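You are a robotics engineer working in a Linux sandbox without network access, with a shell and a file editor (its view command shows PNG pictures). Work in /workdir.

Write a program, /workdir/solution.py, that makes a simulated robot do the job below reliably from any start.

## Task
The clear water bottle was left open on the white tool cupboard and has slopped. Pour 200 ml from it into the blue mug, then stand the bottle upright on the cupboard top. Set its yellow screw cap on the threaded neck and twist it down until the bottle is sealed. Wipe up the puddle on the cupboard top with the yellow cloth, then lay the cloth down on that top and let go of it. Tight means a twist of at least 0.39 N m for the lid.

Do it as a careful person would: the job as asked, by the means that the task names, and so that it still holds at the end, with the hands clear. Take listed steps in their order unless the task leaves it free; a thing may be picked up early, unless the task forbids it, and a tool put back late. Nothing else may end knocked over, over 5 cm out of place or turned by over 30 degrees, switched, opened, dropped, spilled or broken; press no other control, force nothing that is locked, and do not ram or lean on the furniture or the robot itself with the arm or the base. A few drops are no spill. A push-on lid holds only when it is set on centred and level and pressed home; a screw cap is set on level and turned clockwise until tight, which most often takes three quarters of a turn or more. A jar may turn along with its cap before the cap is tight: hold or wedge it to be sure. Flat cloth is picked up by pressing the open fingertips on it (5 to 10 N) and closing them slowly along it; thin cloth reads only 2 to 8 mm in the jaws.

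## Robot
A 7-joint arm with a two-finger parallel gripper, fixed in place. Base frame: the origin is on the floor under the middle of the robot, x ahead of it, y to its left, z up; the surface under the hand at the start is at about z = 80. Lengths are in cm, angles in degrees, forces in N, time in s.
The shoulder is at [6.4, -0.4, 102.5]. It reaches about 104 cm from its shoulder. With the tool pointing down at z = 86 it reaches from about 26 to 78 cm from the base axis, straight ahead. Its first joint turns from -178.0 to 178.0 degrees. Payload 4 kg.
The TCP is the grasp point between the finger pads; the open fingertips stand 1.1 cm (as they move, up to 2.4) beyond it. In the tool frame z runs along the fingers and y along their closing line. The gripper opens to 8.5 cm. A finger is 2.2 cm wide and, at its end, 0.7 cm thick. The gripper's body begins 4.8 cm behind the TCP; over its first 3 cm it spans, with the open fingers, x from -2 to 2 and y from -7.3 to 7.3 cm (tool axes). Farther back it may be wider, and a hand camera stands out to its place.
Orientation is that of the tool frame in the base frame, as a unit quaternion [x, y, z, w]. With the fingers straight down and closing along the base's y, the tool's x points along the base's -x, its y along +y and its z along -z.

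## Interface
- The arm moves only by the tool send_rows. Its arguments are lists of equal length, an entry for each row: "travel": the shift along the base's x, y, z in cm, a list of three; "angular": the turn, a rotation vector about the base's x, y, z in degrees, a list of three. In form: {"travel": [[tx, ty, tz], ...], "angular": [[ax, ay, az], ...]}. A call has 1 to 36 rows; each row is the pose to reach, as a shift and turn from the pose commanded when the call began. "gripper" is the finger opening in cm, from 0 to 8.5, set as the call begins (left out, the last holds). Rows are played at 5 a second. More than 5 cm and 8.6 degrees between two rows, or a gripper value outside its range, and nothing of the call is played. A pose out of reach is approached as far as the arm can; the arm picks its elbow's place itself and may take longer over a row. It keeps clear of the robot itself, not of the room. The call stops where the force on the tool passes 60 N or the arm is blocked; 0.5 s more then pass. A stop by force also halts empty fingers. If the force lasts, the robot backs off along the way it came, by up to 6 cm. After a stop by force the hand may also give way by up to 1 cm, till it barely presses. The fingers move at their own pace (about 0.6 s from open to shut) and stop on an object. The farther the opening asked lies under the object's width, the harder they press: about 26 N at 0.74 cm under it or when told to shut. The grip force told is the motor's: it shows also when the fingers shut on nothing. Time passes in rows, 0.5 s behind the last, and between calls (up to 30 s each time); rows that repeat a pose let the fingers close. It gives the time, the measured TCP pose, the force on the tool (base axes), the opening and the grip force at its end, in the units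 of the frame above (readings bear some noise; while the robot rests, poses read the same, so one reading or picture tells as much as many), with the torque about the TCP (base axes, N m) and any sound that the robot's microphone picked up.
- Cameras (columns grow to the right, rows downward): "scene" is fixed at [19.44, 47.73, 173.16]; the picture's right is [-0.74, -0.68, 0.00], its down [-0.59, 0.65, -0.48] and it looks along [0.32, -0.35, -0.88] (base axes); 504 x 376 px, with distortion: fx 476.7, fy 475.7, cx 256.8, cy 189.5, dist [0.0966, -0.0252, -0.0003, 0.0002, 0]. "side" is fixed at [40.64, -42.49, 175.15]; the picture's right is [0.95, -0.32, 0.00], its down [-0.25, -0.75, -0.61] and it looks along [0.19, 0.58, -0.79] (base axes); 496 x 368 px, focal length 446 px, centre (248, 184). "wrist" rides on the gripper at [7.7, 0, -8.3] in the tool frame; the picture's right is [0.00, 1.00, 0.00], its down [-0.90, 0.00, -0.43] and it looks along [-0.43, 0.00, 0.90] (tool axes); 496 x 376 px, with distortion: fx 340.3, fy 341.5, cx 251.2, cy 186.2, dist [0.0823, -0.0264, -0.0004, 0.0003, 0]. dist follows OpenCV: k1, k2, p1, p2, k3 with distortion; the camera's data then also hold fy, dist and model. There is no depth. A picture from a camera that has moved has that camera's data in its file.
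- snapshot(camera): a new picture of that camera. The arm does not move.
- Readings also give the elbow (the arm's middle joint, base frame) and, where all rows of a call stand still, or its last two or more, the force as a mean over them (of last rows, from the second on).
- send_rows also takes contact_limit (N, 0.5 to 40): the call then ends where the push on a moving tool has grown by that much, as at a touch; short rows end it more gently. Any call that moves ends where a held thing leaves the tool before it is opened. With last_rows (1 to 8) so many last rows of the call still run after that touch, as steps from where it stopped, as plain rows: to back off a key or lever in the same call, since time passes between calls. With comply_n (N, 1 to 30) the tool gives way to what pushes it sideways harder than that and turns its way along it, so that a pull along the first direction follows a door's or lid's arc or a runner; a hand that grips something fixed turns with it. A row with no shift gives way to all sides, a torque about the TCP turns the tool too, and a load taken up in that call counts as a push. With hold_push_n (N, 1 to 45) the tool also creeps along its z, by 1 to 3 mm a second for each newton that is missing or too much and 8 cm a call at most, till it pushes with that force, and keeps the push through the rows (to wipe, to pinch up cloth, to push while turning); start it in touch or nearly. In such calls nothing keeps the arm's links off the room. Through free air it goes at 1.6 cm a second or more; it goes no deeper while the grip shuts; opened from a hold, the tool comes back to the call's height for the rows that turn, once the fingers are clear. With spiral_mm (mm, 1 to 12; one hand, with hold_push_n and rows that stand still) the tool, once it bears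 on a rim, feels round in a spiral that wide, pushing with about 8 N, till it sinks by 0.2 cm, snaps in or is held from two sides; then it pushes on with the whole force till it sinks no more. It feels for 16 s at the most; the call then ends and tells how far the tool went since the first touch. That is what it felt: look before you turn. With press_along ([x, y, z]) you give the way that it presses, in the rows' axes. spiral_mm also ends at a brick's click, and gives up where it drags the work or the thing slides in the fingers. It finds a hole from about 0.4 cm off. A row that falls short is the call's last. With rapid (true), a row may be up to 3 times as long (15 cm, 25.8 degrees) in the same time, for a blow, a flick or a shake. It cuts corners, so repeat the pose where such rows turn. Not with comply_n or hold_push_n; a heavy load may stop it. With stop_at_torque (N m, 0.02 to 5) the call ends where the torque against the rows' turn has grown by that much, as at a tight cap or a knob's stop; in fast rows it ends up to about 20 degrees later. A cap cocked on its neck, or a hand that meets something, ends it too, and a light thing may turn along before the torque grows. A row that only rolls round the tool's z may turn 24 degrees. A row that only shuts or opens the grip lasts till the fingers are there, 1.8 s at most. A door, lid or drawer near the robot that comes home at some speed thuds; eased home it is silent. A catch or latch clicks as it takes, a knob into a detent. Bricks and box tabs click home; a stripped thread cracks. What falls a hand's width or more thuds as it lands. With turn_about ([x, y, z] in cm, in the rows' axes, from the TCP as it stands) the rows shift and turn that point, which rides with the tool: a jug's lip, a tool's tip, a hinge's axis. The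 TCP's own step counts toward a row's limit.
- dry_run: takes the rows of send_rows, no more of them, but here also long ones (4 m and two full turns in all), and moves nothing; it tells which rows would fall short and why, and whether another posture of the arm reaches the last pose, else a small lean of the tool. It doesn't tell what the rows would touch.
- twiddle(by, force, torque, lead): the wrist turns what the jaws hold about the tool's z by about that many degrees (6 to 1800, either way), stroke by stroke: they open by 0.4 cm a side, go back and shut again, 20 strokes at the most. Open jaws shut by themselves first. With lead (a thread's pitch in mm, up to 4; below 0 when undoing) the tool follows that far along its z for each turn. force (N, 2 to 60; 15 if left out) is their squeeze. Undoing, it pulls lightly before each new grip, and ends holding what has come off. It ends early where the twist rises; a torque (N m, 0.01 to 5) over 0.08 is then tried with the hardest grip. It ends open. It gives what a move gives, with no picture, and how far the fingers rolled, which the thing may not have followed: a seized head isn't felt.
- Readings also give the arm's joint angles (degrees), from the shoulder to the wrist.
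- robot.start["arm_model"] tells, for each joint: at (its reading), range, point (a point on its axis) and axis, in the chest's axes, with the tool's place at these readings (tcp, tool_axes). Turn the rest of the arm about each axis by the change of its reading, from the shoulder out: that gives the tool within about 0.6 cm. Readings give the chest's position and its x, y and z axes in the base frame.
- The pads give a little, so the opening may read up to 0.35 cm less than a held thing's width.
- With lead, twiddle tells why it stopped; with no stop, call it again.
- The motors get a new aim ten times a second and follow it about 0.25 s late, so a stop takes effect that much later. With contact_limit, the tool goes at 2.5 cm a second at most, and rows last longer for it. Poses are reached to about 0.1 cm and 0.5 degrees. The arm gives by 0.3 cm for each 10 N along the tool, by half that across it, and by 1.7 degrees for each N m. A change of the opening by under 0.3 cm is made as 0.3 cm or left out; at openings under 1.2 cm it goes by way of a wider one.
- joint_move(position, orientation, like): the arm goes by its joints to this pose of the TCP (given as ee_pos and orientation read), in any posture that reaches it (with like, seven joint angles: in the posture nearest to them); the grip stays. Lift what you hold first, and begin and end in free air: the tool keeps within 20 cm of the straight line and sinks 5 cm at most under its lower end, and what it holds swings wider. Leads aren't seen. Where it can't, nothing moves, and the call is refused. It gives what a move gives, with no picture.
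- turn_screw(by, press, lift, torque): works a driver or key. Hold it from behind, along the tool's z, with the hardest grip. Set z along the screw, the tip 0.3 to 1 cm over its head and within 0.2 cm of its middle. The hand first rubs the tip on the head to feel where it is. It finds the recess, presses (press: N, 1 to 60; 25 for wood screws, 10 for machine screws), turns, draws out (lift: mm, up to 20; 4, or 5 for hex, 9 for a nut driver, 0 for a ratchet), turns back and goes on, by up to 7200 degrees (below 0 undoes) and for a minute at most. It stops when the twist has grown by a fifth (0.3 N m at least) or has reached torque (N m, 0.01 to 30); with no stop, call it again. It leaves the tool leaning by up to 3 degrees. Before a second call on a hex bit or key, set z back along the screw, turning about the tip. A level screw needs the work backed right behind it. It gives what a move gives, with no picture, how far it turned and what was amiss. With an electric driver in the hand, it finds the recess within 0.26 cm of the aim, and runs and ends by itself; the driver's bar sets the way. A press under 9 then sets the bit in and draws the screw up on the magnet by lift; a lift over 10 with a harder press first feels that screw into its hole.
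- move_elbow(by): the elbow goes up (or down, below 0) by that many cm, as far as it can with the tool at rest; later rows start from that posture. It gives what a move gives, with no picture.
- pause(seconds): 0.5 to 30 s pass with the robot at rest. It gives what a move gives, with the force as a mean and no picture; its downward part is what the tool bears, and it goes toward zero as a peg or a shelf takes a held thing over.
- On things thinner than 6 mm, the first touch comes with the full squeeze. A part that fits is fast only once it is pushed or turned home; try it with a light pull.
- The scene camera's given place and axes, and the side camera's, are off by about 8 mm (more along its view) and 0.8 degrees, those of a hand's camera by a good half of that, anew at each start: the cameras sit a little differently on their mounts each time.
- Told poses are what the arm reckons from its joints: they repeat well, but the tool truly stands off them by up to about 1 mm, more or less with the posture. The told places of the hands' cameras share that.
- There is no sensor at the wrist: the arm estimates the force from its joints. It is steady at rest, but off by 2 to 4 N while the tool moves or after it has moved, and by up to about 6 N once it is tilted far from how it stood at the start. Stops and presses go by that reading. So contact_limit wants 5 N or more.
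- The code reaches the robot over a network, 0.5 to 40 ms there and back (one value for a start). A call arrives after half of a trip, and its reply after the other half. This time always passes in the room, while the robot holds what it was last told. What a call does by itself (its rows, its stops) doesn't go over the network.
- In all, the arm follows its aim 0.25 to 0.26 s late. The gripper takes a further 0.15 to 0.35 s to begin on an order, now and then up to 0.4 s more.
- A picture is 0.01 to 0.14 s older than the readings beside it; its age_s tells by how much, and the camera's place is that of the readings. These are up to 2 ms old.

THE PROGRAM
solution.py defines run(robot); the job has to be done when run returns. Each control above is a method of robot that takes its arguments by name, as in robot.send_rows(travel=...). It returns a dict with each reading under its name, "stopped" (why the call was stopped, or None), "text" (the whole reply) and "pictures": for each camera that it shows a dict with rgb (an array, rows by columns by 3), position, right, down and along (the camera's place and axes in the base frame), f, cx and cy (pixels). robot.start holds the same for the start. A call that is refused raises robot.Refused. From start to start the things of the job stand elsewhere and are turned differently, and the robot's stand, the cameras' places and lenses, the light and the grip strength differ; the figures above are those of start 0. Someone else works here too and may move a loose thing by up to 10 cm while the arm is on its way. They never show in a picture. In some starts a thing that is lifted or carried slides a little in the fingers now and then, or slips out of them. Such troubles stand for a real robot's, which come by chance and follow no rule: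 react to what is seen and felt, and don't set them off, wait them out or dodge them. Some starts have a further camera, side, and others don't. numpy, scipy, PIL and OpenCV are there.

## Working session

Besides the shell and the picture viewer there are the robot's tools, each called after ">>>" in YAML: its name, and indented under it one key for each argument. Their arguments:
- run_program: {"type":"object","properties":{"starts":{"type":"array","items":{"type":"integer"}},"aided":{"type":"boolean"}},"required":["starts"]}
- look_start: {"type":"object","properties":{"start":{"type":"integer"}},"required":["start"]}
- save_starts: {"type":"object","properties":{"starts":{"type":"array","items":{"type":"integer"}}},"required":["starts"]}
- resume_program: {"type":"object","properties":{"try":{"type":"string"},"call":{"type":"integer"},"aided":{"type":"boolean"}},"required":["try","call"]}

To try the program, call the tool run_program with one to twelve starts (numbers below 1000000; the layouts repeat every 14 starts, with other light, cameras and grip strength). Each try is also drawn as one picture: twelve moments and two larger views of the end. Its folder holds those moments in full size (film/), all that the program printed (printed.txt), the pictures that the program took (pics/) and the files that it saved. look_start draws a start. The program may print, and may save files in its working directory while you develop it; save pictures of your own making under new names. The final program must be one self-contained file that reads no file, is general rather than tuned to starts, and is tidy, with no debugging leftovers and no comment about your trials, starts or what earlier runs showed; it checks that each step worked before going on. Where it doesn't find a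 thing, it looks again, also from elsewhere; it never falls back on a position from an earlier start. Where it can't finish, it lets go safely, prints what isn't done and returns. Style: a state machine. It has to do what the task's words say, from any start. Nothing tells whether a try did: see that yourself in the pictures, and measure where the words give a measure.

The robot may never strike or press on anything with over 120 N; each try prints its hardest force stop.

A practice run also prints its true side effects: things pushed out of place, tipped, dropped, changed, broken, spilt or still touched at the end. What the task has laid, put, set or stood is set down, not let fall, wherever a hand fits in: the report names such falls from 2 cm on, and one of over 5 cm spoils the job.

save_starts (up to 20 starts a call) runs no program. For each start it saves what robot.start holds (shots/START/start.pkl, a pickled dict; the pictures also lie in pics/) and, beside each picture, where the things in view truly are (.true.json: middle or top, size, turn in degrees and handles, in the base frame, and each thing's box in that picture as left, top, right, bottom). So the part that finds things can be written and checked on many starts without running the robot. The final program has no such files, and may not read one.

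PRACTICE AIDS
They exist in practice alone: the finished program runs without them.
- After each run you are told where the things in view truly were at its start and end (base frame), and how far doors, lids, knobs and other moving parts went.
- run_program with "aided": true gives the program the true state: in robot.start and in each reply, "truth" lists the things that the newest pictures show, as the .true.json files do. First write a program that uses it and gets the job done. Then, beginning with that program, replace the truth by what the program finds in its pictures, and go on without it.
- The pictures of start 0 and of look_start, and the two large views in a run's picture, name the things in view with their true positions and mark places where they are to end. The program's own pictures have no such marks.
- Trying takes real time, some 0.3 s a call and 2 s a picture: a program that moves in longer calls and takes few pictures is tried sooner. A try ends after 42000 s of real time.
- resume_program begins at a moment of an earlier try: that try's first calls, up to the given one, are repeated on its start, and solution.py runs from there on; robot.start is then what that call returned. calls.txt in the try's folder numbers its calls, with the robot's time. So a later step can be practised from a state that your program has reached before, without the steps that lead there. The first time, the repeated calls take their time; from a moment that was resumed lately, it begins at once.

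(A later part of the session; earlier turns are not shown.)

```bash
cd /workdir; cat src/p2_vision.py src/p3_eyes.py
```

```text
from p1_core import *


# -------------------------------------------------------------------- seeing

class View:
    """A picture with its camera (x right, y down, z along) and its colours."""

    def __init__(self, picture):
        axes = np.column_stack([picture["right"], picture["down"], picture["along"]])
        self.told = Pose(np.array(picture["position"], float), Rotation.from_matrix(axes).as_matrix())
        self.camera = self.told
        self.lens = np.array([[picture["f"], 0, picture["cx"]],
                              [0, picture.get("fy", picture["f"]), picture["cy"]], [0, 0, 1]], float)
        self.distortion = np.array(picture.get("dist", np.zeros(5)), float)
        rgb = np.asarray(picture["rgb"], np.float32) + 4
        grey = rgb[(rgb.min(2) > 0.7 * rgb.max(2)) & (rgb.min(2) > 60) & (rgb.max(2) < 254)]
        cast = np.median(grey / grey.mean(1, keepdims=True), axis=0) if len(grey) > 500 else np.ones(3)
        self.rgb = rgb / cast.astype(np.float32)
        red, green, blue = self.rgb.transpose(2, 0, 1)
        brightest = np.maximum(self.rgb.max(2), 45)
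        self.yellow = np.clip(((np.minimum(red, green) - blue) / brightest - 0.2) / 0.25, 0, 1)
        self.blue = np.clip(((blue - np.maximum(red, 0.7 * green)) / brightest - 0.25) / 0.25, 0, 1)
        self.light = np.log(self.rgb.mean(2))
        self.tint = np.log((green + blue) / (2 * red))  # water is a little blue-green
        self.clear = np.ones(red.shape, np.float32)  # 0 where the hand is in the way
        self.found = {}  # name -> place of each thing that shows

    def project(self, points):
        """Pixels of points in the base frame; far outside for what is beside or behind the camera."""
        x, y, z = np.moveaxis(self.camera.to_local(points), -1, 0)
        outside = np.hypot(x, y) > 1.3 * z
        x, y = x / np.maximum(z, 1e-6), y / np.maximum(z, 1e-6)
        k1, k2, p1, p2, k3 = self.distortion
        r2 = np.minimum(x * x + y * y, 2.0)
        gain = 1 + r2 * (k1 + r2 * (k2 + r2 * k3))
        column = x * gain + 2 * p1 * x * y + p2 * (r2 + 2 * x * x)
        row = y * gain + 2 * p2 * x * y + p1 * (r2 + 2 * y * y)
        pixels = np.stack([column, row], -1) * np.diag(self.lens)[:2] + self.lens[:2, 2]
        return np.where(outside[..., None], np.clip(pixels * 3, -3000, 3000) - (z <= 0)[..., None] * 9000, pixels)

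    def slopes(self, pixels):
        """Rays through pixels in the camera's axes, each with z = 1."""
        flat = cv2.undistortPoints(np.array(pixels, float).reshape(-1, 1, 2), self.lens, self.distortion)[:, 0]
        return np.column_stack([flat, np.ones(len(flat))])

    def on_level(self, pixels, height):
        """Where the rays through pixels meet a level above the cupboard top."""
        rays = self.slopes(pixels) @ self.camera.R.T
        return self.camera.p + rays * ((TOP + height - self.camera.p[2]) / rays[:, 2:])

    def sample(self, image, points):
        """An image's values at a table of points, NaN where they do not show."""
        pixels = self.project(points).astype(np.float32)
        return cv2.remap(np.where(self.clear > 0, image, np.float32(np.nan)), pixels[..., 0], pixels[..., 1],
                         cv2.INTER_LINEAR, borderValue=np.nan)

    def paint(self, points):
        """Mask of the convex body with these corners."""
        mask = np.zeros(self.clear.shape, np.uint8)
        hull = cv2.convexHull(np.round(self.project(points) * 16).astype(np.int32))
        return cv2.fillConvexPoly(mask, hull, 255, cv2.LINE_AA, 4).astype(np.float32) / 255

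    def hide_fingers(self, tool, opening):
        half, tip = opening / 2, fingertip(opening)
        for side in (-1, 1):
            corners = [(x * wide, side * (half + y), z) for x in (-1, 1)
                       for wide, z, out in ((1.5, tip + 0.3, 1.2), (1.7, -1.5, 2.4), (2.2, -3.0, 2.8))
                       for y in (-0.35, out)]
            self.clear[self.paint(tool.to_base(corners)) > 0] = 0


# Round things: colour, radius, heights of the coloured part's foot and top, radius of the
# opening on top, and the least fit at which the thing counts as seen.
Shape = namedtuple("Shape", "colour radius low high mouth least")
SHAPES = dict(
    cap=Shape("yellow", CAP_RADIUS - 0.03, 0.0, CAP_HEIGHT - 0.05, 0.0, 0.45),
    bottle=Shape("yellow", 1.55, 19.6, 20.05, 1.3, 0.15),  # the ring round its neck
    mug=Shape("blue", MUG_RADIUS, 0.2, MUG_HEIGHT, 3.6, 0.3),
    tape=Shape("blue", TAPE_RADIUS, 0.0, TAPE_HEIGHT, 4.1, 0.3))
CAPPED = Shape("yellow", CAP_RADIUS - 0.03, 19.6, CAP_SEAT + CAP_HEIGHT - 0.05, 0.0, 0.45)


def match_shape(view, shape, foot):
    """Slides a round thing's outline over its colour; gives how well it fits and where its foot is."""
    middle = (shape.low + shape.high) / 2
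    colour = getattr(view, shape.colour) * view.clear
    for reach in (0.8, 0.25, 0.1):
        anchor = view.project(at_height(foot, middle))
        size = view.lens[0, 0] * shape.radius / np.linalg.norm(at_height(foot, middle) - view.camera.p)
        ends = cylinder(foot, shape.radius, shape.high, shape.low)
        body = view.paint(ends)
        if not 3 < size < 150 or body.sum() < 20:
            return 0.0, foot
        coloured = body * (1 - view.paint(circle(at_height(foot, shape.high), shape.mouth)) * (shape.mouth > 0))
        width = 2 * int(max(2, size / 4)) + 1
        around = cv2.dilate(body, cv2.getStructuringElement(cv2.MORPH_ELLIPSE, (width, width))) - coloured
        x, y, w, h = cv2.boundingRect(np.uint8(coloured + around > 0))
        pad = int(max(3, reach * size))
        window = np.pad(colour, pad)[y:y + h + 2 * pad, x:x + w + 2 * pad]
        fits = cv2.matchTemplate(cv2.GaussianBlur(window, (0, 0), 1.2),
                                 (coloured - around)[y:y + h, x:x + w], cv2.TM_CCORR)
        foot = at_height(view.on_level(anchor + peak(fits) - pad, middle)[0], 0)
    pixels = view.project(ends)
    whole = (pixels > 1).all() and (pixels < np.array(colour.shape[::-1]) - 2).all()
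    if not whole or (coloured * view.clear).sum() < 0.93 * coloured.sum():
        return 0.0, foot
    return (colour * coloured).sum() / coloured.sum() - 1.5 * (colour * around).sum() / around.sum(), foot


def peak(scores):
    """Column and row of the highest score, to a fraction of a cell."""
    row, column = np.array(np.unravel_index(scores[1:-1, 1:-1].argmax(), np.subtract(scores.shape, 2))) + 1
    lines = scores[row, column - 1:column + 2], scores[row - 1:row + 2, column]
    return np.array([column, row]) + [np.clip((c - a) / max(4 * b - 2 * a - 2 * c, 1e-6), -1, 1) for a, b, c in lines]


def refine(scores, guess, steps, reach=4):
    """The best of ever finer grids round a guess, and its score."""
    grid = np.array(list(product(range(-reach, reach + 1), repeat=len(guess))), float)
    for step in steps:
        guesses = guess + grid * step
        found = scores(guesses)
        guess = guesses[found.argmax()]
    return guess, found.max()


def blobs(mask, least):
    """Outlines of a mask's patches of at least so many pixels, the largest first."""
    outlines, _ = cv2.findContours(np.uint8(mask), cv2.RETR_EXTERNAL, cv2.CHAIN_APPROX_NONE)
    sized = [(cv2.contourArea(cv2.convexHull(outline)), outline[:, 0]) for outline in outlines]
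    return [outline for area, outline in sorted(sized, key=lambda pair: -pair[0]) if area >= least]


def furniture_marks(gap):
    """Pairs of points on the furniture, so far apart, of which the first looks darker than the second."""
    left, right, front, high = CABINET_LEFT, CABINET_RIGHT, CABINET_FRONT, CABINET_HEIGHT
    pairs = []

    def add(start, end, count, dark, bright):
        pairs.extend((point + dark, point + bright) for point in np.linspace(start, end, count))

    half = gap / 2
    for side in (-1, 1):
        add((side * HALF_WIDTH, -17, 0), (side * HALF_WIDTH, 10, 0), 7, (side * half, 0, 0), (-side * half, 0, 0))
    add((-37, HALF_DEPTH, 0), (left - 2, HALF_DEPTH, 0), 16, (0, min(half, 1), 0), (0, -half, 0))
    drawers = (right - left - 1.3) / 4, (high - 0.5) / 3
    if gap > 1.5:
        add((-37, -HALF_DEPTH - 2, 0), (37, -HALF_DEPTH - 2, 0), 16, (0, -half, 0), (0, half, 0))
        add((left + 2, front, 0), (right - 2, front, 0), 12, (0, 0, 3.5), (0, -gap, 0))
        add((left + 2, front, high), (right - 2, front, high), 12, (0, 0, -4.5), (0, gap, 0))
        for u, out in ((left, -1), (right, 1)):
            add((u, front, 4), (u, front, high - 5), 8, (-3 * out, 0, 0), (half * out, 0, 0))
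        for column, row in product(range(4), range(3)):
            u, h = left + 0.65 + (column + 0.5) * drawers[0], row * drawers[1]
            add((u, front, h), (u, front, h), 1, (0, -0.8, 5.3), (0, 0, 7.6))
        return np.array(pairs)
    for side in (-1, 1):
        add((-37, -HALF_DEPTH - 0.15, 0), (37, -HALF_DEPTH - 0.15, 0), 24, (0, 0, 0), (0, side * gap, 0))
        for column, row in product(range(5), range(3)):
            u, h = left + 0.65 + column * drawers[0], row * drawers[1]
            if 0 <= column + side / 2 <= 4:
                add((u, front, h + 1.8), (u, front, h + 4.2), 2, (side * gap, 0, 0), (0, 0, 0))
        for column, row in product(range(4), range(4)):
            u, h = left + 0.65 + (column + 0.5) * drawers[0], 0.25 + row * drawers[1]
            if 0 <= row + side / 2 <= 3:
                add((u - 3.6, front, h), (u + 3.6, front, h), 2, (0, 0, side * gap), (0, 0, 0))
    return np.array(pairs)


def frame_at(place):
    """The cupboard's frame for a place given as (x, y, heading)."""
    return Pose(at_height(place, 0), rotation(UP, place[2]))


def furniture_scores(views, marks, blur, places):
    """How well the furniture's marks show for each of its places (x, y, heading)."""
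    total = np.zeros(len(places))
    for view in views:
        light = cv2.GaussianBlur(view.light, (0, 0), blur)
        for index in np.array_split(np.arange(len(places)), len(places) // 1500 + 1):
            points = marks.reshape(-1, 3) @ rotation(UP, places[index, 2]).transpose(0, 2, 1)
            points += np.column_stack([places[index, :2], np.full(len(index), TOP)])[:, None]
            seen = view.sample(light, points)
            total[index] += np.nansum(np.tanh((seen[:, 1::2] - seen[:, ::2]) / 0.25), axis=1)
    return total / len(marks)


def refine_furniture(views, place, stages):
    """Narrows the furniture's place down in stages of (gap of the marks, step, blur); gives it with its score."""
    for gap, step, blur in stages:
        scores = partial(furniture_scores, views, furniture_marks(gap), blur)
        place, score = refine(scores, place, [step * np.array([1, 1, 1.6])], 3)
    return place, score


def search_furniture(views, cloth):
    """The furniture's place, given a point on its top and that its front faces the robot."""
    u, v, heading = np.array(list(product(np.arange(-34, 35, 2.0), np.arange(-14, 15, 2.0), range(0, 360, 4)))).T
    turns = rotation(UP, heading)
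    middles = cloth - u[:, None] * turns[:, :, 0] - v[:, None] * turns[:, :, 1]
    facing = (middles[:, :2] * turns[:, :2, 1]).sum(1) > HALF_DEPTH + 10
    places = np.column_stack([middles[:, :2], heading])[facing]
    scores = furniture_scores(views, furniture_marks(4.0), 3.0, places)
    refined = [refine_furniture(views, places[i], [(2.0, 0.6, 1.5)]) for i in np.argsort(-scores)[:12]]
    return max(refined, key=itemgetter(1))[0]


def water_edge(view, middles, radii, mouth=None):
    """How clearly the edge of a water surface shows, for each middle and radius that it may have."""
    ring = circle(np.zeros(3), 1.0, 60)
    inner, outer = (middles[:, None] + (radii[:, None, None] + beyond) * ring for beyond in (-0.15, 0.15))
    tint = cv2.GaussianBlur(view.tint, (0, 0), 1.2)
    steps = np.tanh((view.sample(tint, inner) - view.sample(tint, outer)) / 0.08)
    if mouth is not None:
        steps *= view.sample(mouth, outer)
    return np.nansum(steps, axis=1) / len(ring)


def wet_patches(view, room, cell=0.25):
    """Outlines of the patches on the top that are darker and bluer than the paint round them."""
    u, v = np.meshgrid(np.arange(1.5 - HALF_WIDTH, HALF_WIDTH - 1.5, cell),
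                       np.arange(0.7 - HALF_DEPTH, HALF_DEPTH - 2, cell))
    points = room.frame.to_base(np.stack([u, v, 0 * u], -1))
    cabinet = list(product((CABINET_LEFT - 1, CABINET_RIGHT + 1), (CABINET_FRONT - 2, WALL), (0, CABINET_HEIGHT)))
    hidden = view.paint(room.frame.to_base(cabinet)) + cv2.dilate(view.yellow + view.blue, np.ones((7, 7)))
    for _, foot, radius, height in room.cylinders():
        hidden += view.paint(cylinder(foot, radius + 0.6, height))
    bare = view.sample(hidden, points) < 0.1
    if bare.sum() * cell ** 2 < 100:
        return []
    wet = bare
    for image, least in ((-view.light, 0.04), (view.tint, 0.02)):
        values = view.sample(cv2.GaussianBlur(image, (0, 0), 1.5), points)
        values = np.where(bare, values - np.median(values[bare]), 0) / least
        paint = cv2.medianBlur(np.uint8(np.clip(128 + 10 * values, 0, 255)), int(9 / cell) * 2 + 1)
        wet = wet & (values - (paint - 128.0) / 10 > 1)
    wet = cv2.morphologyEx(np.uint8(wet), cv2.MORPH_OPEN, np.ones((4, 4)))
    return [points[outline[:, 1], outline[:, 0]] for outline in blobs(wet, 1.5 / cell ** 2)]
from p2_vision import *


class Eyes:
    """Takes pictures and keeps the room up to date. The sightings of things that
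    stand still also tell how the hand camera really sits on its mount."""

    def __init__(self, robot, arm, room):
        self.robot, self.arm, self.room = robot, arm, room
        self.shapes = dict(SHAPES)
        self.fixed = {name: View(picture) for name, picture in robot.start["pictures"].items() if name != "wrist"}
        self.known_blue = dict.fromkeys(self.fixed, False)
        self.learn_blue()
        self.error = np.zeros(6)  # shift and turn of the hand camera, in its own axes
        self.views = []
        self.tracks = []  # one for each stay of a thing at one place
        self.current = {}  # name -> its present track
        first = self._hand_view(robot.start["pictures"]["wrist"])
        self.mount = Pose(arm.pose.to_local(first.told.p), arm.pose.R.T @ first.told.R)

    def _hand_view(self, picture):
        view = View(picture)
        view.camera = self._corrected(view.told, self.error)
        view.hide_fingers(self.arm.pose, self.arm.width)
        self.views.append(view)
        return view

    @staticmethod
    def _corrected(told, error):
        return Pose(told.to_base(error[:3]), told.R @ Rotation.from_rotvec(error[3:], degrees=True).as_matrix())

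    def pose_for(self, target, heading, pitch, distance, roll=0.0):
        """Tool pose from which the camera sees a target a little above the picture's middle."""
        along = direction(heading, pitch)
        x, y, z = pointing(heading, pitch + 6).T
        axes = rotation(along, roll) @ np.column_stack([y, -x, z]) @ self.mount.R.T
        return Pose(target - distance * along - axes @ self.mount.p, axes)

    def snap(self):
        return self._hand_view(self.robot.snapshot(camera="wrist")["pictures"]["wrist"])

    def look(self, skip=()):
        """Takes a picture with the hand camera and notes the things in it."""
        view = self.snap()
        self.note(view, skip)
        return view

    def note(self, view, skip=()):
        """Enters what a picture shows; a thing that is off its old line of sight has been moved."""
        for name, foot in self._round_things(view, skip).items():
            shape, track = self.shapes[name], self.current.get(name)
            anchor = at_height(foot, (shape.low + shape.high) / 2)
            ray = anchor - view.camera.p
            if not track or np.linalg.norm(np.cross(track["anchor"] - anchor, unit(ray))) > 0.4 + np.linalg.norm(ray) / 50:
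                track = self.current[name] = dict(anchor=anchor, sightings=[])
                self.tracks.append(track)
            track["sightings"].append((view.told, unit(ray @ view.camera.R)))
            view.found[name] = foot
        self._adjust()
        if "mug" in view.found:
            self._note_handle(view)
        self._note_cloth(view)
        self._note_puddle(view)

    def forget(self, name):
        """Drops what is known of a thing's place."""
        for table in (self.current, self.room.places, self.room.outlines):
            table.pop(name, None)

    def _round_things(self, view, skip):
        matches = []
        for colour in ("yellow", "blue"):
            for outline in blobs(getattr(view, colour) * view.clear > 0.4, 25)[:8]:
                centre = (outline.min(0) + outline.max(0)) / 2
                for name, shape in self.shapes.items():
                    if shape.colour != colour or name in skip:
                        continue
                    guess = view.on_level(centre, (shape.low + shape.high) / 2)[0]
                    depth = view.camera.to_local(guess)[2]
                    width = np.ptp(outline, axis=0).max() * depth / view.lens[0, 0] / (2 * shape.radius)
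                    if 0.6 < width < 2.2 and self.room.on_top(guess, -4.0):
                        matches.append((*match_shape(view, shape, guess), name, centre))
        things, used = {}, []
        for fit, foot, name, centre in sorted(matches, key=lambda match: -match[0]):
            if fit > self.shapes[name].least and name not in things and not any(centre is other for other in used):
                things[name] = foot
                used.append(centre)
        return things

    def _adjust(self):
        """Fits the camera's mounting error and the things' places to all sightings."""
        if not self.tracks:
            return
        index, told, rays = zip(*[(i, told, ray) for i, track in enumerate(self.tracks)
                                  for told, ray in track["sightings"]])
        eyes, axes = np.array([pose.p for pose in told]), np.array([pose.R for pose in told])
        anchors = np.array([track["anchor"] for track in self.tracks])

        def misses(guess):
            anchors[:, :2] = guess[6:].reshape(-1, 2)
            offsets = np.einsum("nij,ni->nj", axes, anchors[list(index)] - eyes) - guess[:3]
            offsets = offsets @ Rotation.from_rotvec(guess[3:6], degrees=True).as_matrix()
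            noise = 0.04 + 0.0015 * offsets[:, 2:]
            return np.concatenate([(np.cross(offsets, rays) / noise).ravel(), guess[:3] / 0.4, guess[3:6] / 0.4])

        fit = least_squares(misses, np.concatenate([self.error, anchors[:, :2].ravel()]), loss="soft_l1", f_scale=2)
        self.error = fit.x[:6]
        for track, place in zip(self.tracks, fit.x[6:].reshape(-1, 2)):
            track["anchor"][:2] = place
        for view in self.views:
            view.camera = self._corrected(view.told, self.error)
        self.room.places.update({name: at_height(track["anchor"], 0) for name, track in self.current.items()})

    def _note_handle(self, view):
        """Votes for the heading of the mug's handle: blue beside the mug's own outline."""
        foot = self.room.places["mug"]
        body = view.paint(cylinder(foot, MUG_RADIUS + 0.4, MUG_HEIGHT))
        headings = np.arange(0, 360, 10)
        bow = [(5.0, 8.0), (6.2, 7.6), (7.1, 6.4), (7.2, 5.0), (6.5, 3.6), (5.2, 2.7)]
        points = np.array([[at_height(foot + out * direction(heading), h) for out, h in bow] for heading in headings])
        votes = np.nansum(view.sample((view.blue - 0.5) * (1 - body), points), axis=1)
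        track = self.current["mug"]
        track["votes"] = track.get("votes", 0) + votes + (np.roll(votes, 1) + np.roll(votes, -1)) / 2
        self.room.handle = headings[track["votes"].argmax()]

    def _note_cloth(self, view):
        """Takes the cloth's outline from a picture that shows all of it."""
        outlines = blobs(view.yellow * view.clear > 0.5, 1500)
        if outlines:
            inner = cv2.erode(view.clear, np.ones((5, 5)), borderValue=0)
            outline = view.on_level(cv2.approxPolyDP(outlines[0], 1.5, True)[:, 0], 0.4)
            if (len(outline) > 2 and area_of(outline) > 50 and self.room.on_top(middle_of(outline))
                    and inner[outlines[0][:, 1], outlines[0][:, 0]].mean() > 0.93):
                self.room.outlines["cloth"] = outline
                view.found["cloth"] = middle_of(outline)

    def _note_puddle(self, view):
        """Keeps the largest wet patch seen, as a picture may show only a part of it."""
        patches = wet_patches(view, self.room)
        if patches:
            self.room.outlines["puddle"] = max(patches[0], self.room.outlines.get("puddle", patches[0]), key=area_of)
            view.found["puddle"] = middle_of(patches[0])

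    def guess_cupboard(self):
        """Places the cupboard roughly, starting from the cloth on it; False if no picture shows the cloth."""
        views = [*self.fixed.values(), *self.views]
        outlines = [view.on_level(outline, 0.4) for view in views for outline in blobs(view.yellow > 0.5, 400)[:1]]
        outlines = [outline for outline in outlines if 100 < area_of(outline) < 900]
        if not outlines:
            return False
        self.room.outlines["cloth"] = max(outlines, key=area_of)
        self.room.frame = frame_at(search_furniture(views, middle_of(self.room.outlines["cloth"])))
        return True

    def fit_cupboard(self):
        """Places the cupboard closely, from the hand camera's pictures; gives how well it fits."""
        stages = [(4.0, 1.0, 4.0), (2.0, 0.5, 2.5), (0.9, 0.3, 1.5), (0.7, 0.12, 1.0), (0.7, 0.04, 1.0)]
        place, fit = refine_furniture(self.views, np.array([*self.room.frame.p[:2], self.room.ahead - 90]), stages)
        self.room.frame = frame_at(place)
        return fit

    def renew_fixed(self):
        """Takes new pictures with the fixed cameras."""
        self.fixed = {name: View(self.robot.snapshot(camera=name)["pictures"][name]) for name in self.fixed}

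    def learn_blue(self):
        """Notes where the fixed cameras' pictures show blue while the mug's place is known."""
        for name, view in self.fixed.items():
            self.known_blue[name] |= cv2.dilate(view.blue, np.ones((5, 5))) > 0.25

    def mug_has_moved(self):
        """Whether a fixed camera now shows blue near the mug where there was none before."""
        self.renew_fixed()
        mug, shares = self.room.places["mug"], []
        for name, view in self.fixed.items():
            new = (view.blue > 0.6) * ~self.known_blue[name] * view.paint(cylinder(mug, 15.0, MUG_HEIGHT))
            shares.append(new.sum() / max(view.paint(cylinder(mug, MUG_RADIUS, MUG_HEIGHT)).sum(), 100))
        return max(shares, default=0.0) > 0.04

    def water_in_hand(self):
        """The middle of the water's surface in the bottle that is held, or None if it does not show."""
        view, tool = self.snap(), self.arm.pose
        axes = np.array([UP, np.cross(tool.R[:, 1], UP), tool.R[:, 1]])

        def scores(offsets):
            bore = np.interp(GRASP_HEIGHT + offsets[:, 0], BORE_HEIGHTS, BORE_RADII)
            return water_edge(view, tool.p + offsets @ axes, bore - 0.05)

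        steps = np.array([[0.15, 0.3, 0.06], [0.04, 0.07, 0.03]])
        offset, score = max((refine(scores, np.array([up, 0, 0]), steps) for up in range(-5, 8)), key=itemgetter(1))
        return tool.p + offset @ axes if score > 0.4 else None

    @staticmethod
    def water_in_mug(view):
        """What the mug holds, in ml, by the water's edge on its far wall."""
        foot, levels = view.found["mug"], np.arange(MUG_FLOOR, MUG_HEIGHT - 0.7, 0.02)
        mouth = view.paint(circle(at_height(foot, MUG_HEIGHT), MUG_BORE - 0.1))
        scores = water_edge(view, foot + np.outer(levels, UP), np.full(len(levels), MUG_BORE - 0.15), mouth)
        weights = np.maximum(scores - 0.7 * scores.max(), 0)
        if scores.max() < 0.08:
            return 0.0
        return np.pi * MUG_BORE ** 2 * (np.average(levels, weights=weights) - MUG_FLOOR)

    def yellow_patch(self, points):
        """Takes a picture and gives the yellow that shows within a body's outline."""
        view = self.snap()
        return view.yellow * view.paint(points)


# ------------------------------------------------------------------- pouring

def bottle_volume(level, tilt=0.0):
    """Water (ml) under a level, taken from the middle of the foot, in a bottle tilted so far."""
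    height, slice_ = np.linspace(BORE_HEIGHTS[0], BOTTLE_HEIGHT, 210, retstep=True)
    radius, tilt = np.interp(height, BORE_HEIGHTS, BORE_RADII), np.radians(max(tilt, 1.0))
    cut = np.clip((np.asarray(level)[..., None] - height * np.cos(tilt)) / np.sin(tilt) / radius, -1, 1)
    return (radius ** 2 * (np.pi - np.arccos(cut) + cut * np.sqrt(1 - cut * cut))).sum(-1) * slice_


class Flow:
    """Reckons how much has run out of the bottle.

    It follows many guesses of the first fill and of the true tilt through a model of
    the flow over the lip, and weighs them by how the bottle gets lighter. The force
    reading is steady only while the arm rests, so each rest has an offset of its own.
    """
    DISCHARGE = 0.62
    LAG = 0.25  # seconds, of the arm behind its rows
    ROW = 0.2  # seconds
    ON, BACK = 4.0, 5.0  # degrees a row

    def __init__(self, fill, doubt):
        volumes, heads = np.arange(561.0), np.linspace(0, 8, 161)
        across, strip = np.linspace(0, 2 * BORE_RADII[-1], 40, retstep=True)
        widths = 2 * np.sqrt(np.maximum(across * (2 * BORE_RADII[-1] - across), 0))
        self.table = np.zeros((121, len(volumes)))  # ml a second, by tilt and content
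        for tilt in range(30, 121):
            sine, cosine = np.sin(np.radians(tilt)), np.cos(np.radians(tilt))
            speeds = np.sqrt(2 * 981 * np.maximum(heads[:, None] - across * sine, 0))
            held = bottle_volume(BOTTLE_HEIGHT * cosine - BORE_RADII[-1] * sine + heads, tilt)
            self.table[tilt] = np.interp(volumes, held, self.DISCHARGE * speeds @ widths * strip)
        fills, self.skews = np.array(list(product(np.linspace(-3, 3, 41), np.linspace(-2, 2, 17)))).T
        self.misfit = fills ** 2 + (self.skews / 0.7) ** 2
        self.first = np.clip(fill + doubt * fills, 0, 550)
        self.left = self.first.copy()
        self.time, self.tilt, self.rests = 0.0, 0.0, []

    def _mean(self, values):
        misfit = self.misfit + sum(np.var(rest, axis=0) * len(rest) / 2.0 ** 2 for rest in self.rests if rest)
        return np.average(values, weights=np.exp((misfit.min() - misfit) / 2))

    @property
    def poured(self):
        return self._mean(self.first - self.left)

    def _drain(self, left, seconds, tilt_at):
        """What is left after that time, with the tilt given for each moment of it."""
        count = int(seconds / 0.04) + 1
        for moment in (np.arange(count) + 0.5) * seconds / count:
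            cells = np.broadcast_arrays(tilt_at(moment), left)
            left = left - seconds / count * map_coordinates(self.table, cells, order=1, mode="nearest")
        return left

    def turned(self, rows, tilt, time):
        """Notes a call that turned the bottle to this tilt over its last rows, and ended then."""
        end = time - self.time - 0.5 + self.LAG
        self.left = self._drain(self.left, time - self.time, lambda moment: self.skews + np.interp(
            moment, [end - rows * self.ROW, end], [self.tilt, tilt]))
        self.time, self.tilt = time, tilt
        self.rests.append([])

    def weighed(self, upward_force, time):
        """Notes the mean force over a short rest that ended then."""
        middle = self._drain(self.left, time - 0.25 - self.time, lambda _: self.tilt + self.skews)
        self.rests[-1].append(upward_force / 0.00981 + middle)
        self.left, self.time = self._drain(middle, 0.25, lambda _: self.tilt + self.skews), time

    def outcomes(self, further, waits):
        """Totals poured if the bottle is turned on by these angles, kept there so long and turned back."""
        further, waits = np.broadcast_arrays(np.atleast_1d(further), waits)
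        turning = np.ceil(further / self.ON) * self.ROW
        start, back = self.tilt + self._mean(self.skews), self.LAG + turning + waits

        def tilt_at(moment):
            return (start + further * np.clip((moment - self.LAG) / np.maximum(turning, 1e-6), 0, 1)
                    - np.maximum(moment - back, 0) * self.BACK / self.ROW)

        return self._mean(self.first) - self._drain(self._mean(self.left), back.max() + 1.0, tilt_at)

    def safe_tilt(self):
        """A tilt at which no water reaches the lip yet."""
        return min(np.flatnonzero(self.table[:, int(self.left.max())])[0] - 6.0, 78.0)
```

```bash
cd /workdir; cat src/p4_job.py
```

```text
from p3_eyes import *


# ------------------------------------------------------------------ planning

CARRY_HEIGHT = 1.8  # of the bottle's foot
CAP_OPENING = 5.0
CLOTH_OPENING = 6.5
WEDGE_TILT = 40.0
WEDGE_TWIST = 36.0

Stroke = namedtuple("Stroke", "heading lean span")
Wedge = namedtuple("Wedge", "grip stood tilting away slide")


def bottle_balls(tool, foot, heights=(3, 7, 11, 13, 17, 20.5)):
    """Balls round the upright bottle, in the frame of the tool that holds it."""
    return np.array([[*tool.to_local(foot + h * UP), np.interp(h, [13, 19], [BOTTLE_RADIUS, 1.6])] for h in heights])


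def cap_grip(under, heading, lean, tip_height):
    """Tool pose with the pads on a cap, given the middle of the cap's underside."""
    axes = pointing(heading, 90 - lean)
    off_middle = 0.45 * np.sin(np.radians(lean)) * axes[:, 0]
    return Pose(under + tip_height * UP - fingertip(2 * CAP_RADIUS) * axes[:, 2] + off_middle, axes)


def tips_at(point, height, heading, lean, opening=0.0):
    """Tool pose with the fingertips' lower edge that high over a point."""
    axes = pointing(heading, 90 - lean)
    return Pose(at_height(point, height + 1.1 * np.sin(np.radians(lean))) - fingertip(opening) * axes[:, 2], axes)


class Moves:
    """Chooses how each step is done, for the room as it is and the arm as it stands."""

    def __init__(self, arm, kinematics, room):
        self.arm, self.kinematics, self.room = arm, kinematics, room
        self.planner = Planner(kinematics, room)
        self.rate = self.planner.rate
        self.grip_pitch, self.grip_height = 0.0, GRASP_HEIGHT  # of the hand on the bottle

    def view(self, camera_pose, target, distance, turn, pitch, roll):
        """A place to look at a point from, turned about so far left of straight at the wall."""
        def plan(more_turn, more_pitch, farther):
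            heading, reach = self.room.ahead + turn + more_turn, distance + farther
            if not self.room.in_sight(target - reach * direction(heading, pitch + more_pitch), target):
                return None
            found = self.rate([camera_pose(target, heading, pitch + more_pitch, reach, roll)], 8.5,
                              penalty=abs(more_turn) / 90 + abs(more_pitch) / 30 + abs(farther) / 20)
            return found and found._replace(cost=found.cost + np.abs(found.joints - self.arm.joints).max() / 600)

        return best(plan(*option) for option in product(range(-60, 61, 15), (-16, -8, 0, 8, 16), (-6, 0, 6, 12)))

    # The bottle, held by its body

    def grasp(self):
        def plan(turn, pitch, opening):
            grasp = Pose(at_height(self.room.places["bottle"], GRASP_HEIGHT), pointing(self.room.ahead + turn, pitch))
            return self.rate(dense([grasp.backed(9).moved(12 * UP), grasp.backed(5.5), grasp]), opening, ("bottle",),
                             penalty=abs(turn + 15) / 300 + (pitch - 10) / 40 + (8.5 - opening) / 2,
                             detail=(pitch, opening))

        return best(plan(*option) for option in product(range(-88, 73, 8), (10, 18, 26), (8.5, 7.5)))

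    def bottle_pose(self, foot, heading):
        """Tool pose with the upright bottle in the hand."""
        return Pose(foot + self.grip_height * UP, pointing(heading, self.grip_pitch))

    def pour_pose(self, heading, side, tilt):
        """Tool pose with the bottle tilted to one side and its lip led over the mug."""
        towards = direction(heading + 90 * side)
        short = np.interp(tilt, [0, 55, 72], [11.5, 2.0, 0.8])
        height = np.interp(tilt, [0, 30, 60, 75, 82, 90, 100],
                           [BOTTLE_HEIGHT + CARRY_HEIGHT, 21.2, 15.7, 13.1, 12.1, 11.2, 10.6])
        lip = at_height(self.room.places["mug"] - short * towards, height)
        upright = self.bottle_pose(lip - BOTTLE_HEIGHT * UP - LIP_RADIUS * towards, heading)
        return upright.turned(np.cross(UP, towards), tilt, lip)

    def _with_bottle(self, path, skip=(), **options):
        load = bottle_balls(self.arm.pose, self.arm.pose.p - self.grip_height * UP)
        return self.rate(path, self.arm.width, skip, load, (self.arm.bend,), **options)

    def _carry(self, goal):
        """The way for the upright bottle to a pose: direct, or round by the open part of the top."""
        here = self.arm.pose
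        ways = [[]] + [[Pose(self.room.point(u, v, here.height), axes)] for axes in (goal.R, here.R)
                       for u, v in ((-20, 4), (-20, -3), (-30, -3), (-14, -10))]
        plans = []
        for way in ways:
            plans.append(self._with_bottle(dense([here, *way, goal]), penalty=0.2 * len(way), detail=[*way, goal]))
            if plans[0] and plans[0].cost < 0.4:
                break
        return best(plans)

    def pour(self):
        plans = []
        for turn, side in product(range(-80, 81, 10), (1, -1)):
            heading = self.room.ahead + turn
            tilting = [self.pour_pose(heading, side, tilt) for tilt in range(0, 101, 10)]
            over_handle = max(0.0, -direction(heading + 90 * side) @ direction(self.room.handle)) ** 6
            tip = self._with_bottle(tilting, ("mug",), penalty=0.3 * over_handle + abs(turn + 20) / 300)
            way = tip and self._carry(tilting[0])
            plans.append(way and way._replace(cost=way.cost + tip.cost, detail=(way.detail, heading, side)))
        return best(plans)

    def bare_spots(self, radius, skip=()):
        """Points of the top that have a bare, dry patch of that radius round them, with its size."""
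        spots = (self.room.point(u, v) for u, v in product(np.arange(-34, 20, 1.0), np.arange(-15, 16, 1.0)))
        return [(spot, free) for spot in spots if (free := self.room.free_radius(spot, skip)) > radius]

    def stand(self):
        """Where to stand the bottle: near the corner, in easy reach and with room to turn the hand."""
        room = self.room

        def drawback(spot, free):
            elbow_room = room.distance(at_height(spot, 25), ("top", *room.places))
            return (apart(spot, room.point(CABINET_LEFT - 12, WALL - 12)) / 30 + max(0, 4.5 - free) / 2
                    + max(0, apart(spot, self.kinematics.shoulder) - 61) / 25 + max(0, 12 - elbow_room) / 5
                    + max(0, 15 - apart(spot, room.places["cap"])) / 4)

        chosen = None
        for cost, spot in sorted(((drawback(*each), each[0]) for each in self.bare_spots(3.3)), key=itemgetter(0))[::2]:
            if chosen and cost > chosen.cost - 0.25:
                break
            for heading in room.ahead + np.arange(-75, 61, 15):
                down = self.bottle_pose(spot, heading)
                leave = self.rate(dense([down, down.backed(6), down.backed(9).moved(12 * UP)]), 8.5,
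                                  bends=(self.arm.bend,))
                way = leave and self._carry(down.moved(CARRY_HEIGHT * UP))
                turn = np.linalg.norm(turn_between(self.arm.pose.R, down.R))
                chosen = best([chosen, way and leave._replace(cost=cost + way.cost + leave.cost + turn / 400,
                                                              detail=way.detail)])
        return chosen

    # The cap

    def _hides(self, tool, point):
        """A penalty if the hand camera would see a yellow thing at that point against the cloth."""
        ray = point - tool.to_base([7.7, 0, -8.3])
        behind = point + ray * (TOP - point[2]) / ray[2]
        outline = self.room.outlines["cloth"][:, :2].astype(np.float32)
        return np.clip(1 + cv2.pointPolygonTest(outline, (behind[0], behind[1]), True) / 4, 0, 1)

    def _stroke(self, lean):
        """The best stroke for running the cap down with the tool leaning so far."""
        under = at_height(self.room.places["bottle"], CAP_SEAT + 0.2)

        def plan(turn, span):
            stroke = Stroke(self.room.ahead + turn + span / 2, lean, span)
            grip = cap_grip(under, stroke.heading, lean, 0.25)
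            hover = grip.moved(6.5 * UP)
            return self.rate([hover, grip, *arc(grip, -UP, span, under, 15)], CAP_OPENING, ("bottle", "cap"), bends=(1,),
                             penalty=(110 - span) / 150 + lean / 20 + self._hides(hover, under), detail=stroke)

        return best(plan(*option) for option in product(range(-180, 180, 10), (110, 80, 55)))

    def pick_cap(self):
        """Picks the cap up so that the hand can also set it on and run it down."""
        plans = []
        for lean in (0, 10, 20, 30, 38):
            stroke = self._stroke(lean)
            for turn in range(-180, 180, 20) if stroke else ():
                grip = cap_grip(self.room.places["cap"], stroke.detail.heading + turn, lean,
                                0.2 + 1.1 * np.sin(np.radians(lean)))
                high = grip.raised_to(stroke.path[0].height)
                path = dense([grip.moved(6.5 * UP), grip, high, stroke.path[0]])
                plans.append(self.rate(path, CAP_OPENING, ("cap",), bends=(1,), penalty=stroke.cost + abs(turn) / 900,
                                       detail=(grip, high, stroke.detail)))
            if best(plans) and best(plans).cost < (lean + 10) / 20:
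                break
        return best(plans)

    def wedge(self):
        """Plans the grip on the cap and the way into the corner, with the twist at its end."""
        room, foot = self.room, self.room.places["bottle"]
        under = at_height(foot, CAP_SEAT)
        plans = []
        for skew, slide in product((0, -8, 8, -16, 16), (4, 7, 10, 13, 16)):
            inwards = room.ahead - 45 + skew
            away = -direction(inwards)
            pivot = room.point(CABINET_LEFT - 2.8, WALL - 2.2) + FOOT_RADIUS * np.cos(np.radians(WEDGE_TILT)) * away
            start = pivot + (slide - FOOT_RADIUS) * away
            track = np.linspace(pivot + 2 * away, start, 6)
            if min(room.free_radius(point, ("bottle",)) for point in track) < 3.2:
                continue
            for lean, turn in product((0, 10, 20, 30, 38), (0, -15, 15)):
                grip = cap_grip(under, inwards + WEDGE_TWIST / 2 + turn, lean, 0.1)
                stood = grip.moved(start - foot)
                tilting = arc(stood, np.cross(UP, away), WEDGE_TILT, start + FOOT_RADIUS * away, 2.5)
                wedged = tilting[-1].moved(-slide * away)
                axis = direction(inwards, 90 - WEDGE_TILT)
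                path = (dense([grip.moved(5 * UP), grip, stood]) + tilting[3::4] + through([tilting[-1], wedged])
                        + arc(wedged, axis, WEDGE_TWIST, wedged.to_base(grip.to_local(under)), 12))
                plans.append(self.rate(path, 4.0, ("bottle",), bottle_balls(grip, foot, (6, 10, 13)),
                                       penalty=lean / 20 + abs(skew) / 20 + abs(turn) / 40 + apart(start, foot) / 30,
                                       detail=Wedge(grip, stood, tilting, away, slide)))
        return best(plans)

    # The cloth

    def pinch(self):
        def plan(turn, lean):
            pinch = tips_at(self.room.place_of("cloth"), 0.5, self.room.ahead + turn, lean, CLOTH_OPENING)
            return self.rate(dense([pinch.moved(18 * UP), pinch]), CLOTH_OPENING, bends=(1,),
                             penalty=lean / 20 + abs(turn + 90) / 200)

        return best(plan(*option) for option in product(range(-150, 91, 15), (0, 10, 20)))

    def _lanes(self):
        """Ends of the strokes that cover the puddle, kept off the things beside it."""
        room = self.room
        local = room.frame.to_local(room.outlines["puddle"])
        low, high = local.min(0), local.max(0)
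        ends = []
        for lane, v in enumerate(np.linspace(low[1] + 0.6, high[1] - 0.6, int((high[1] - low[1]) / 3) + 2)):
            points = [room.point(u, v) for u in np.arange(low[0] - 3.5, high[0] + 1.5, 0.5)]
            points = [point for point in points if room.free_radius(point, ("puddle", "cloth")) > 4.3]
            ends += [points[0], points[-1]][::(-1) ** lane] if points else []
        return ends

    def wipe(self):
        here, ends = self.arm.pose, self._lanes()

        def plan(turn, lean):
            poses = [tips_at(end, 1.7, self.room.ahead + turn, lean) for end in ends]
            return self.rate(dense([here, poses[0].raised_to(here.height), *poses]), 0.7, bends=(self.arm.bend,),
                             penalty=lean / 30 + abs(turn + 90) / 200, detail=poses)

        return best(plan(*option) for option in product(range(-150, 31, 15), (0, 10, 20, 30, 40))) if ends else None
```

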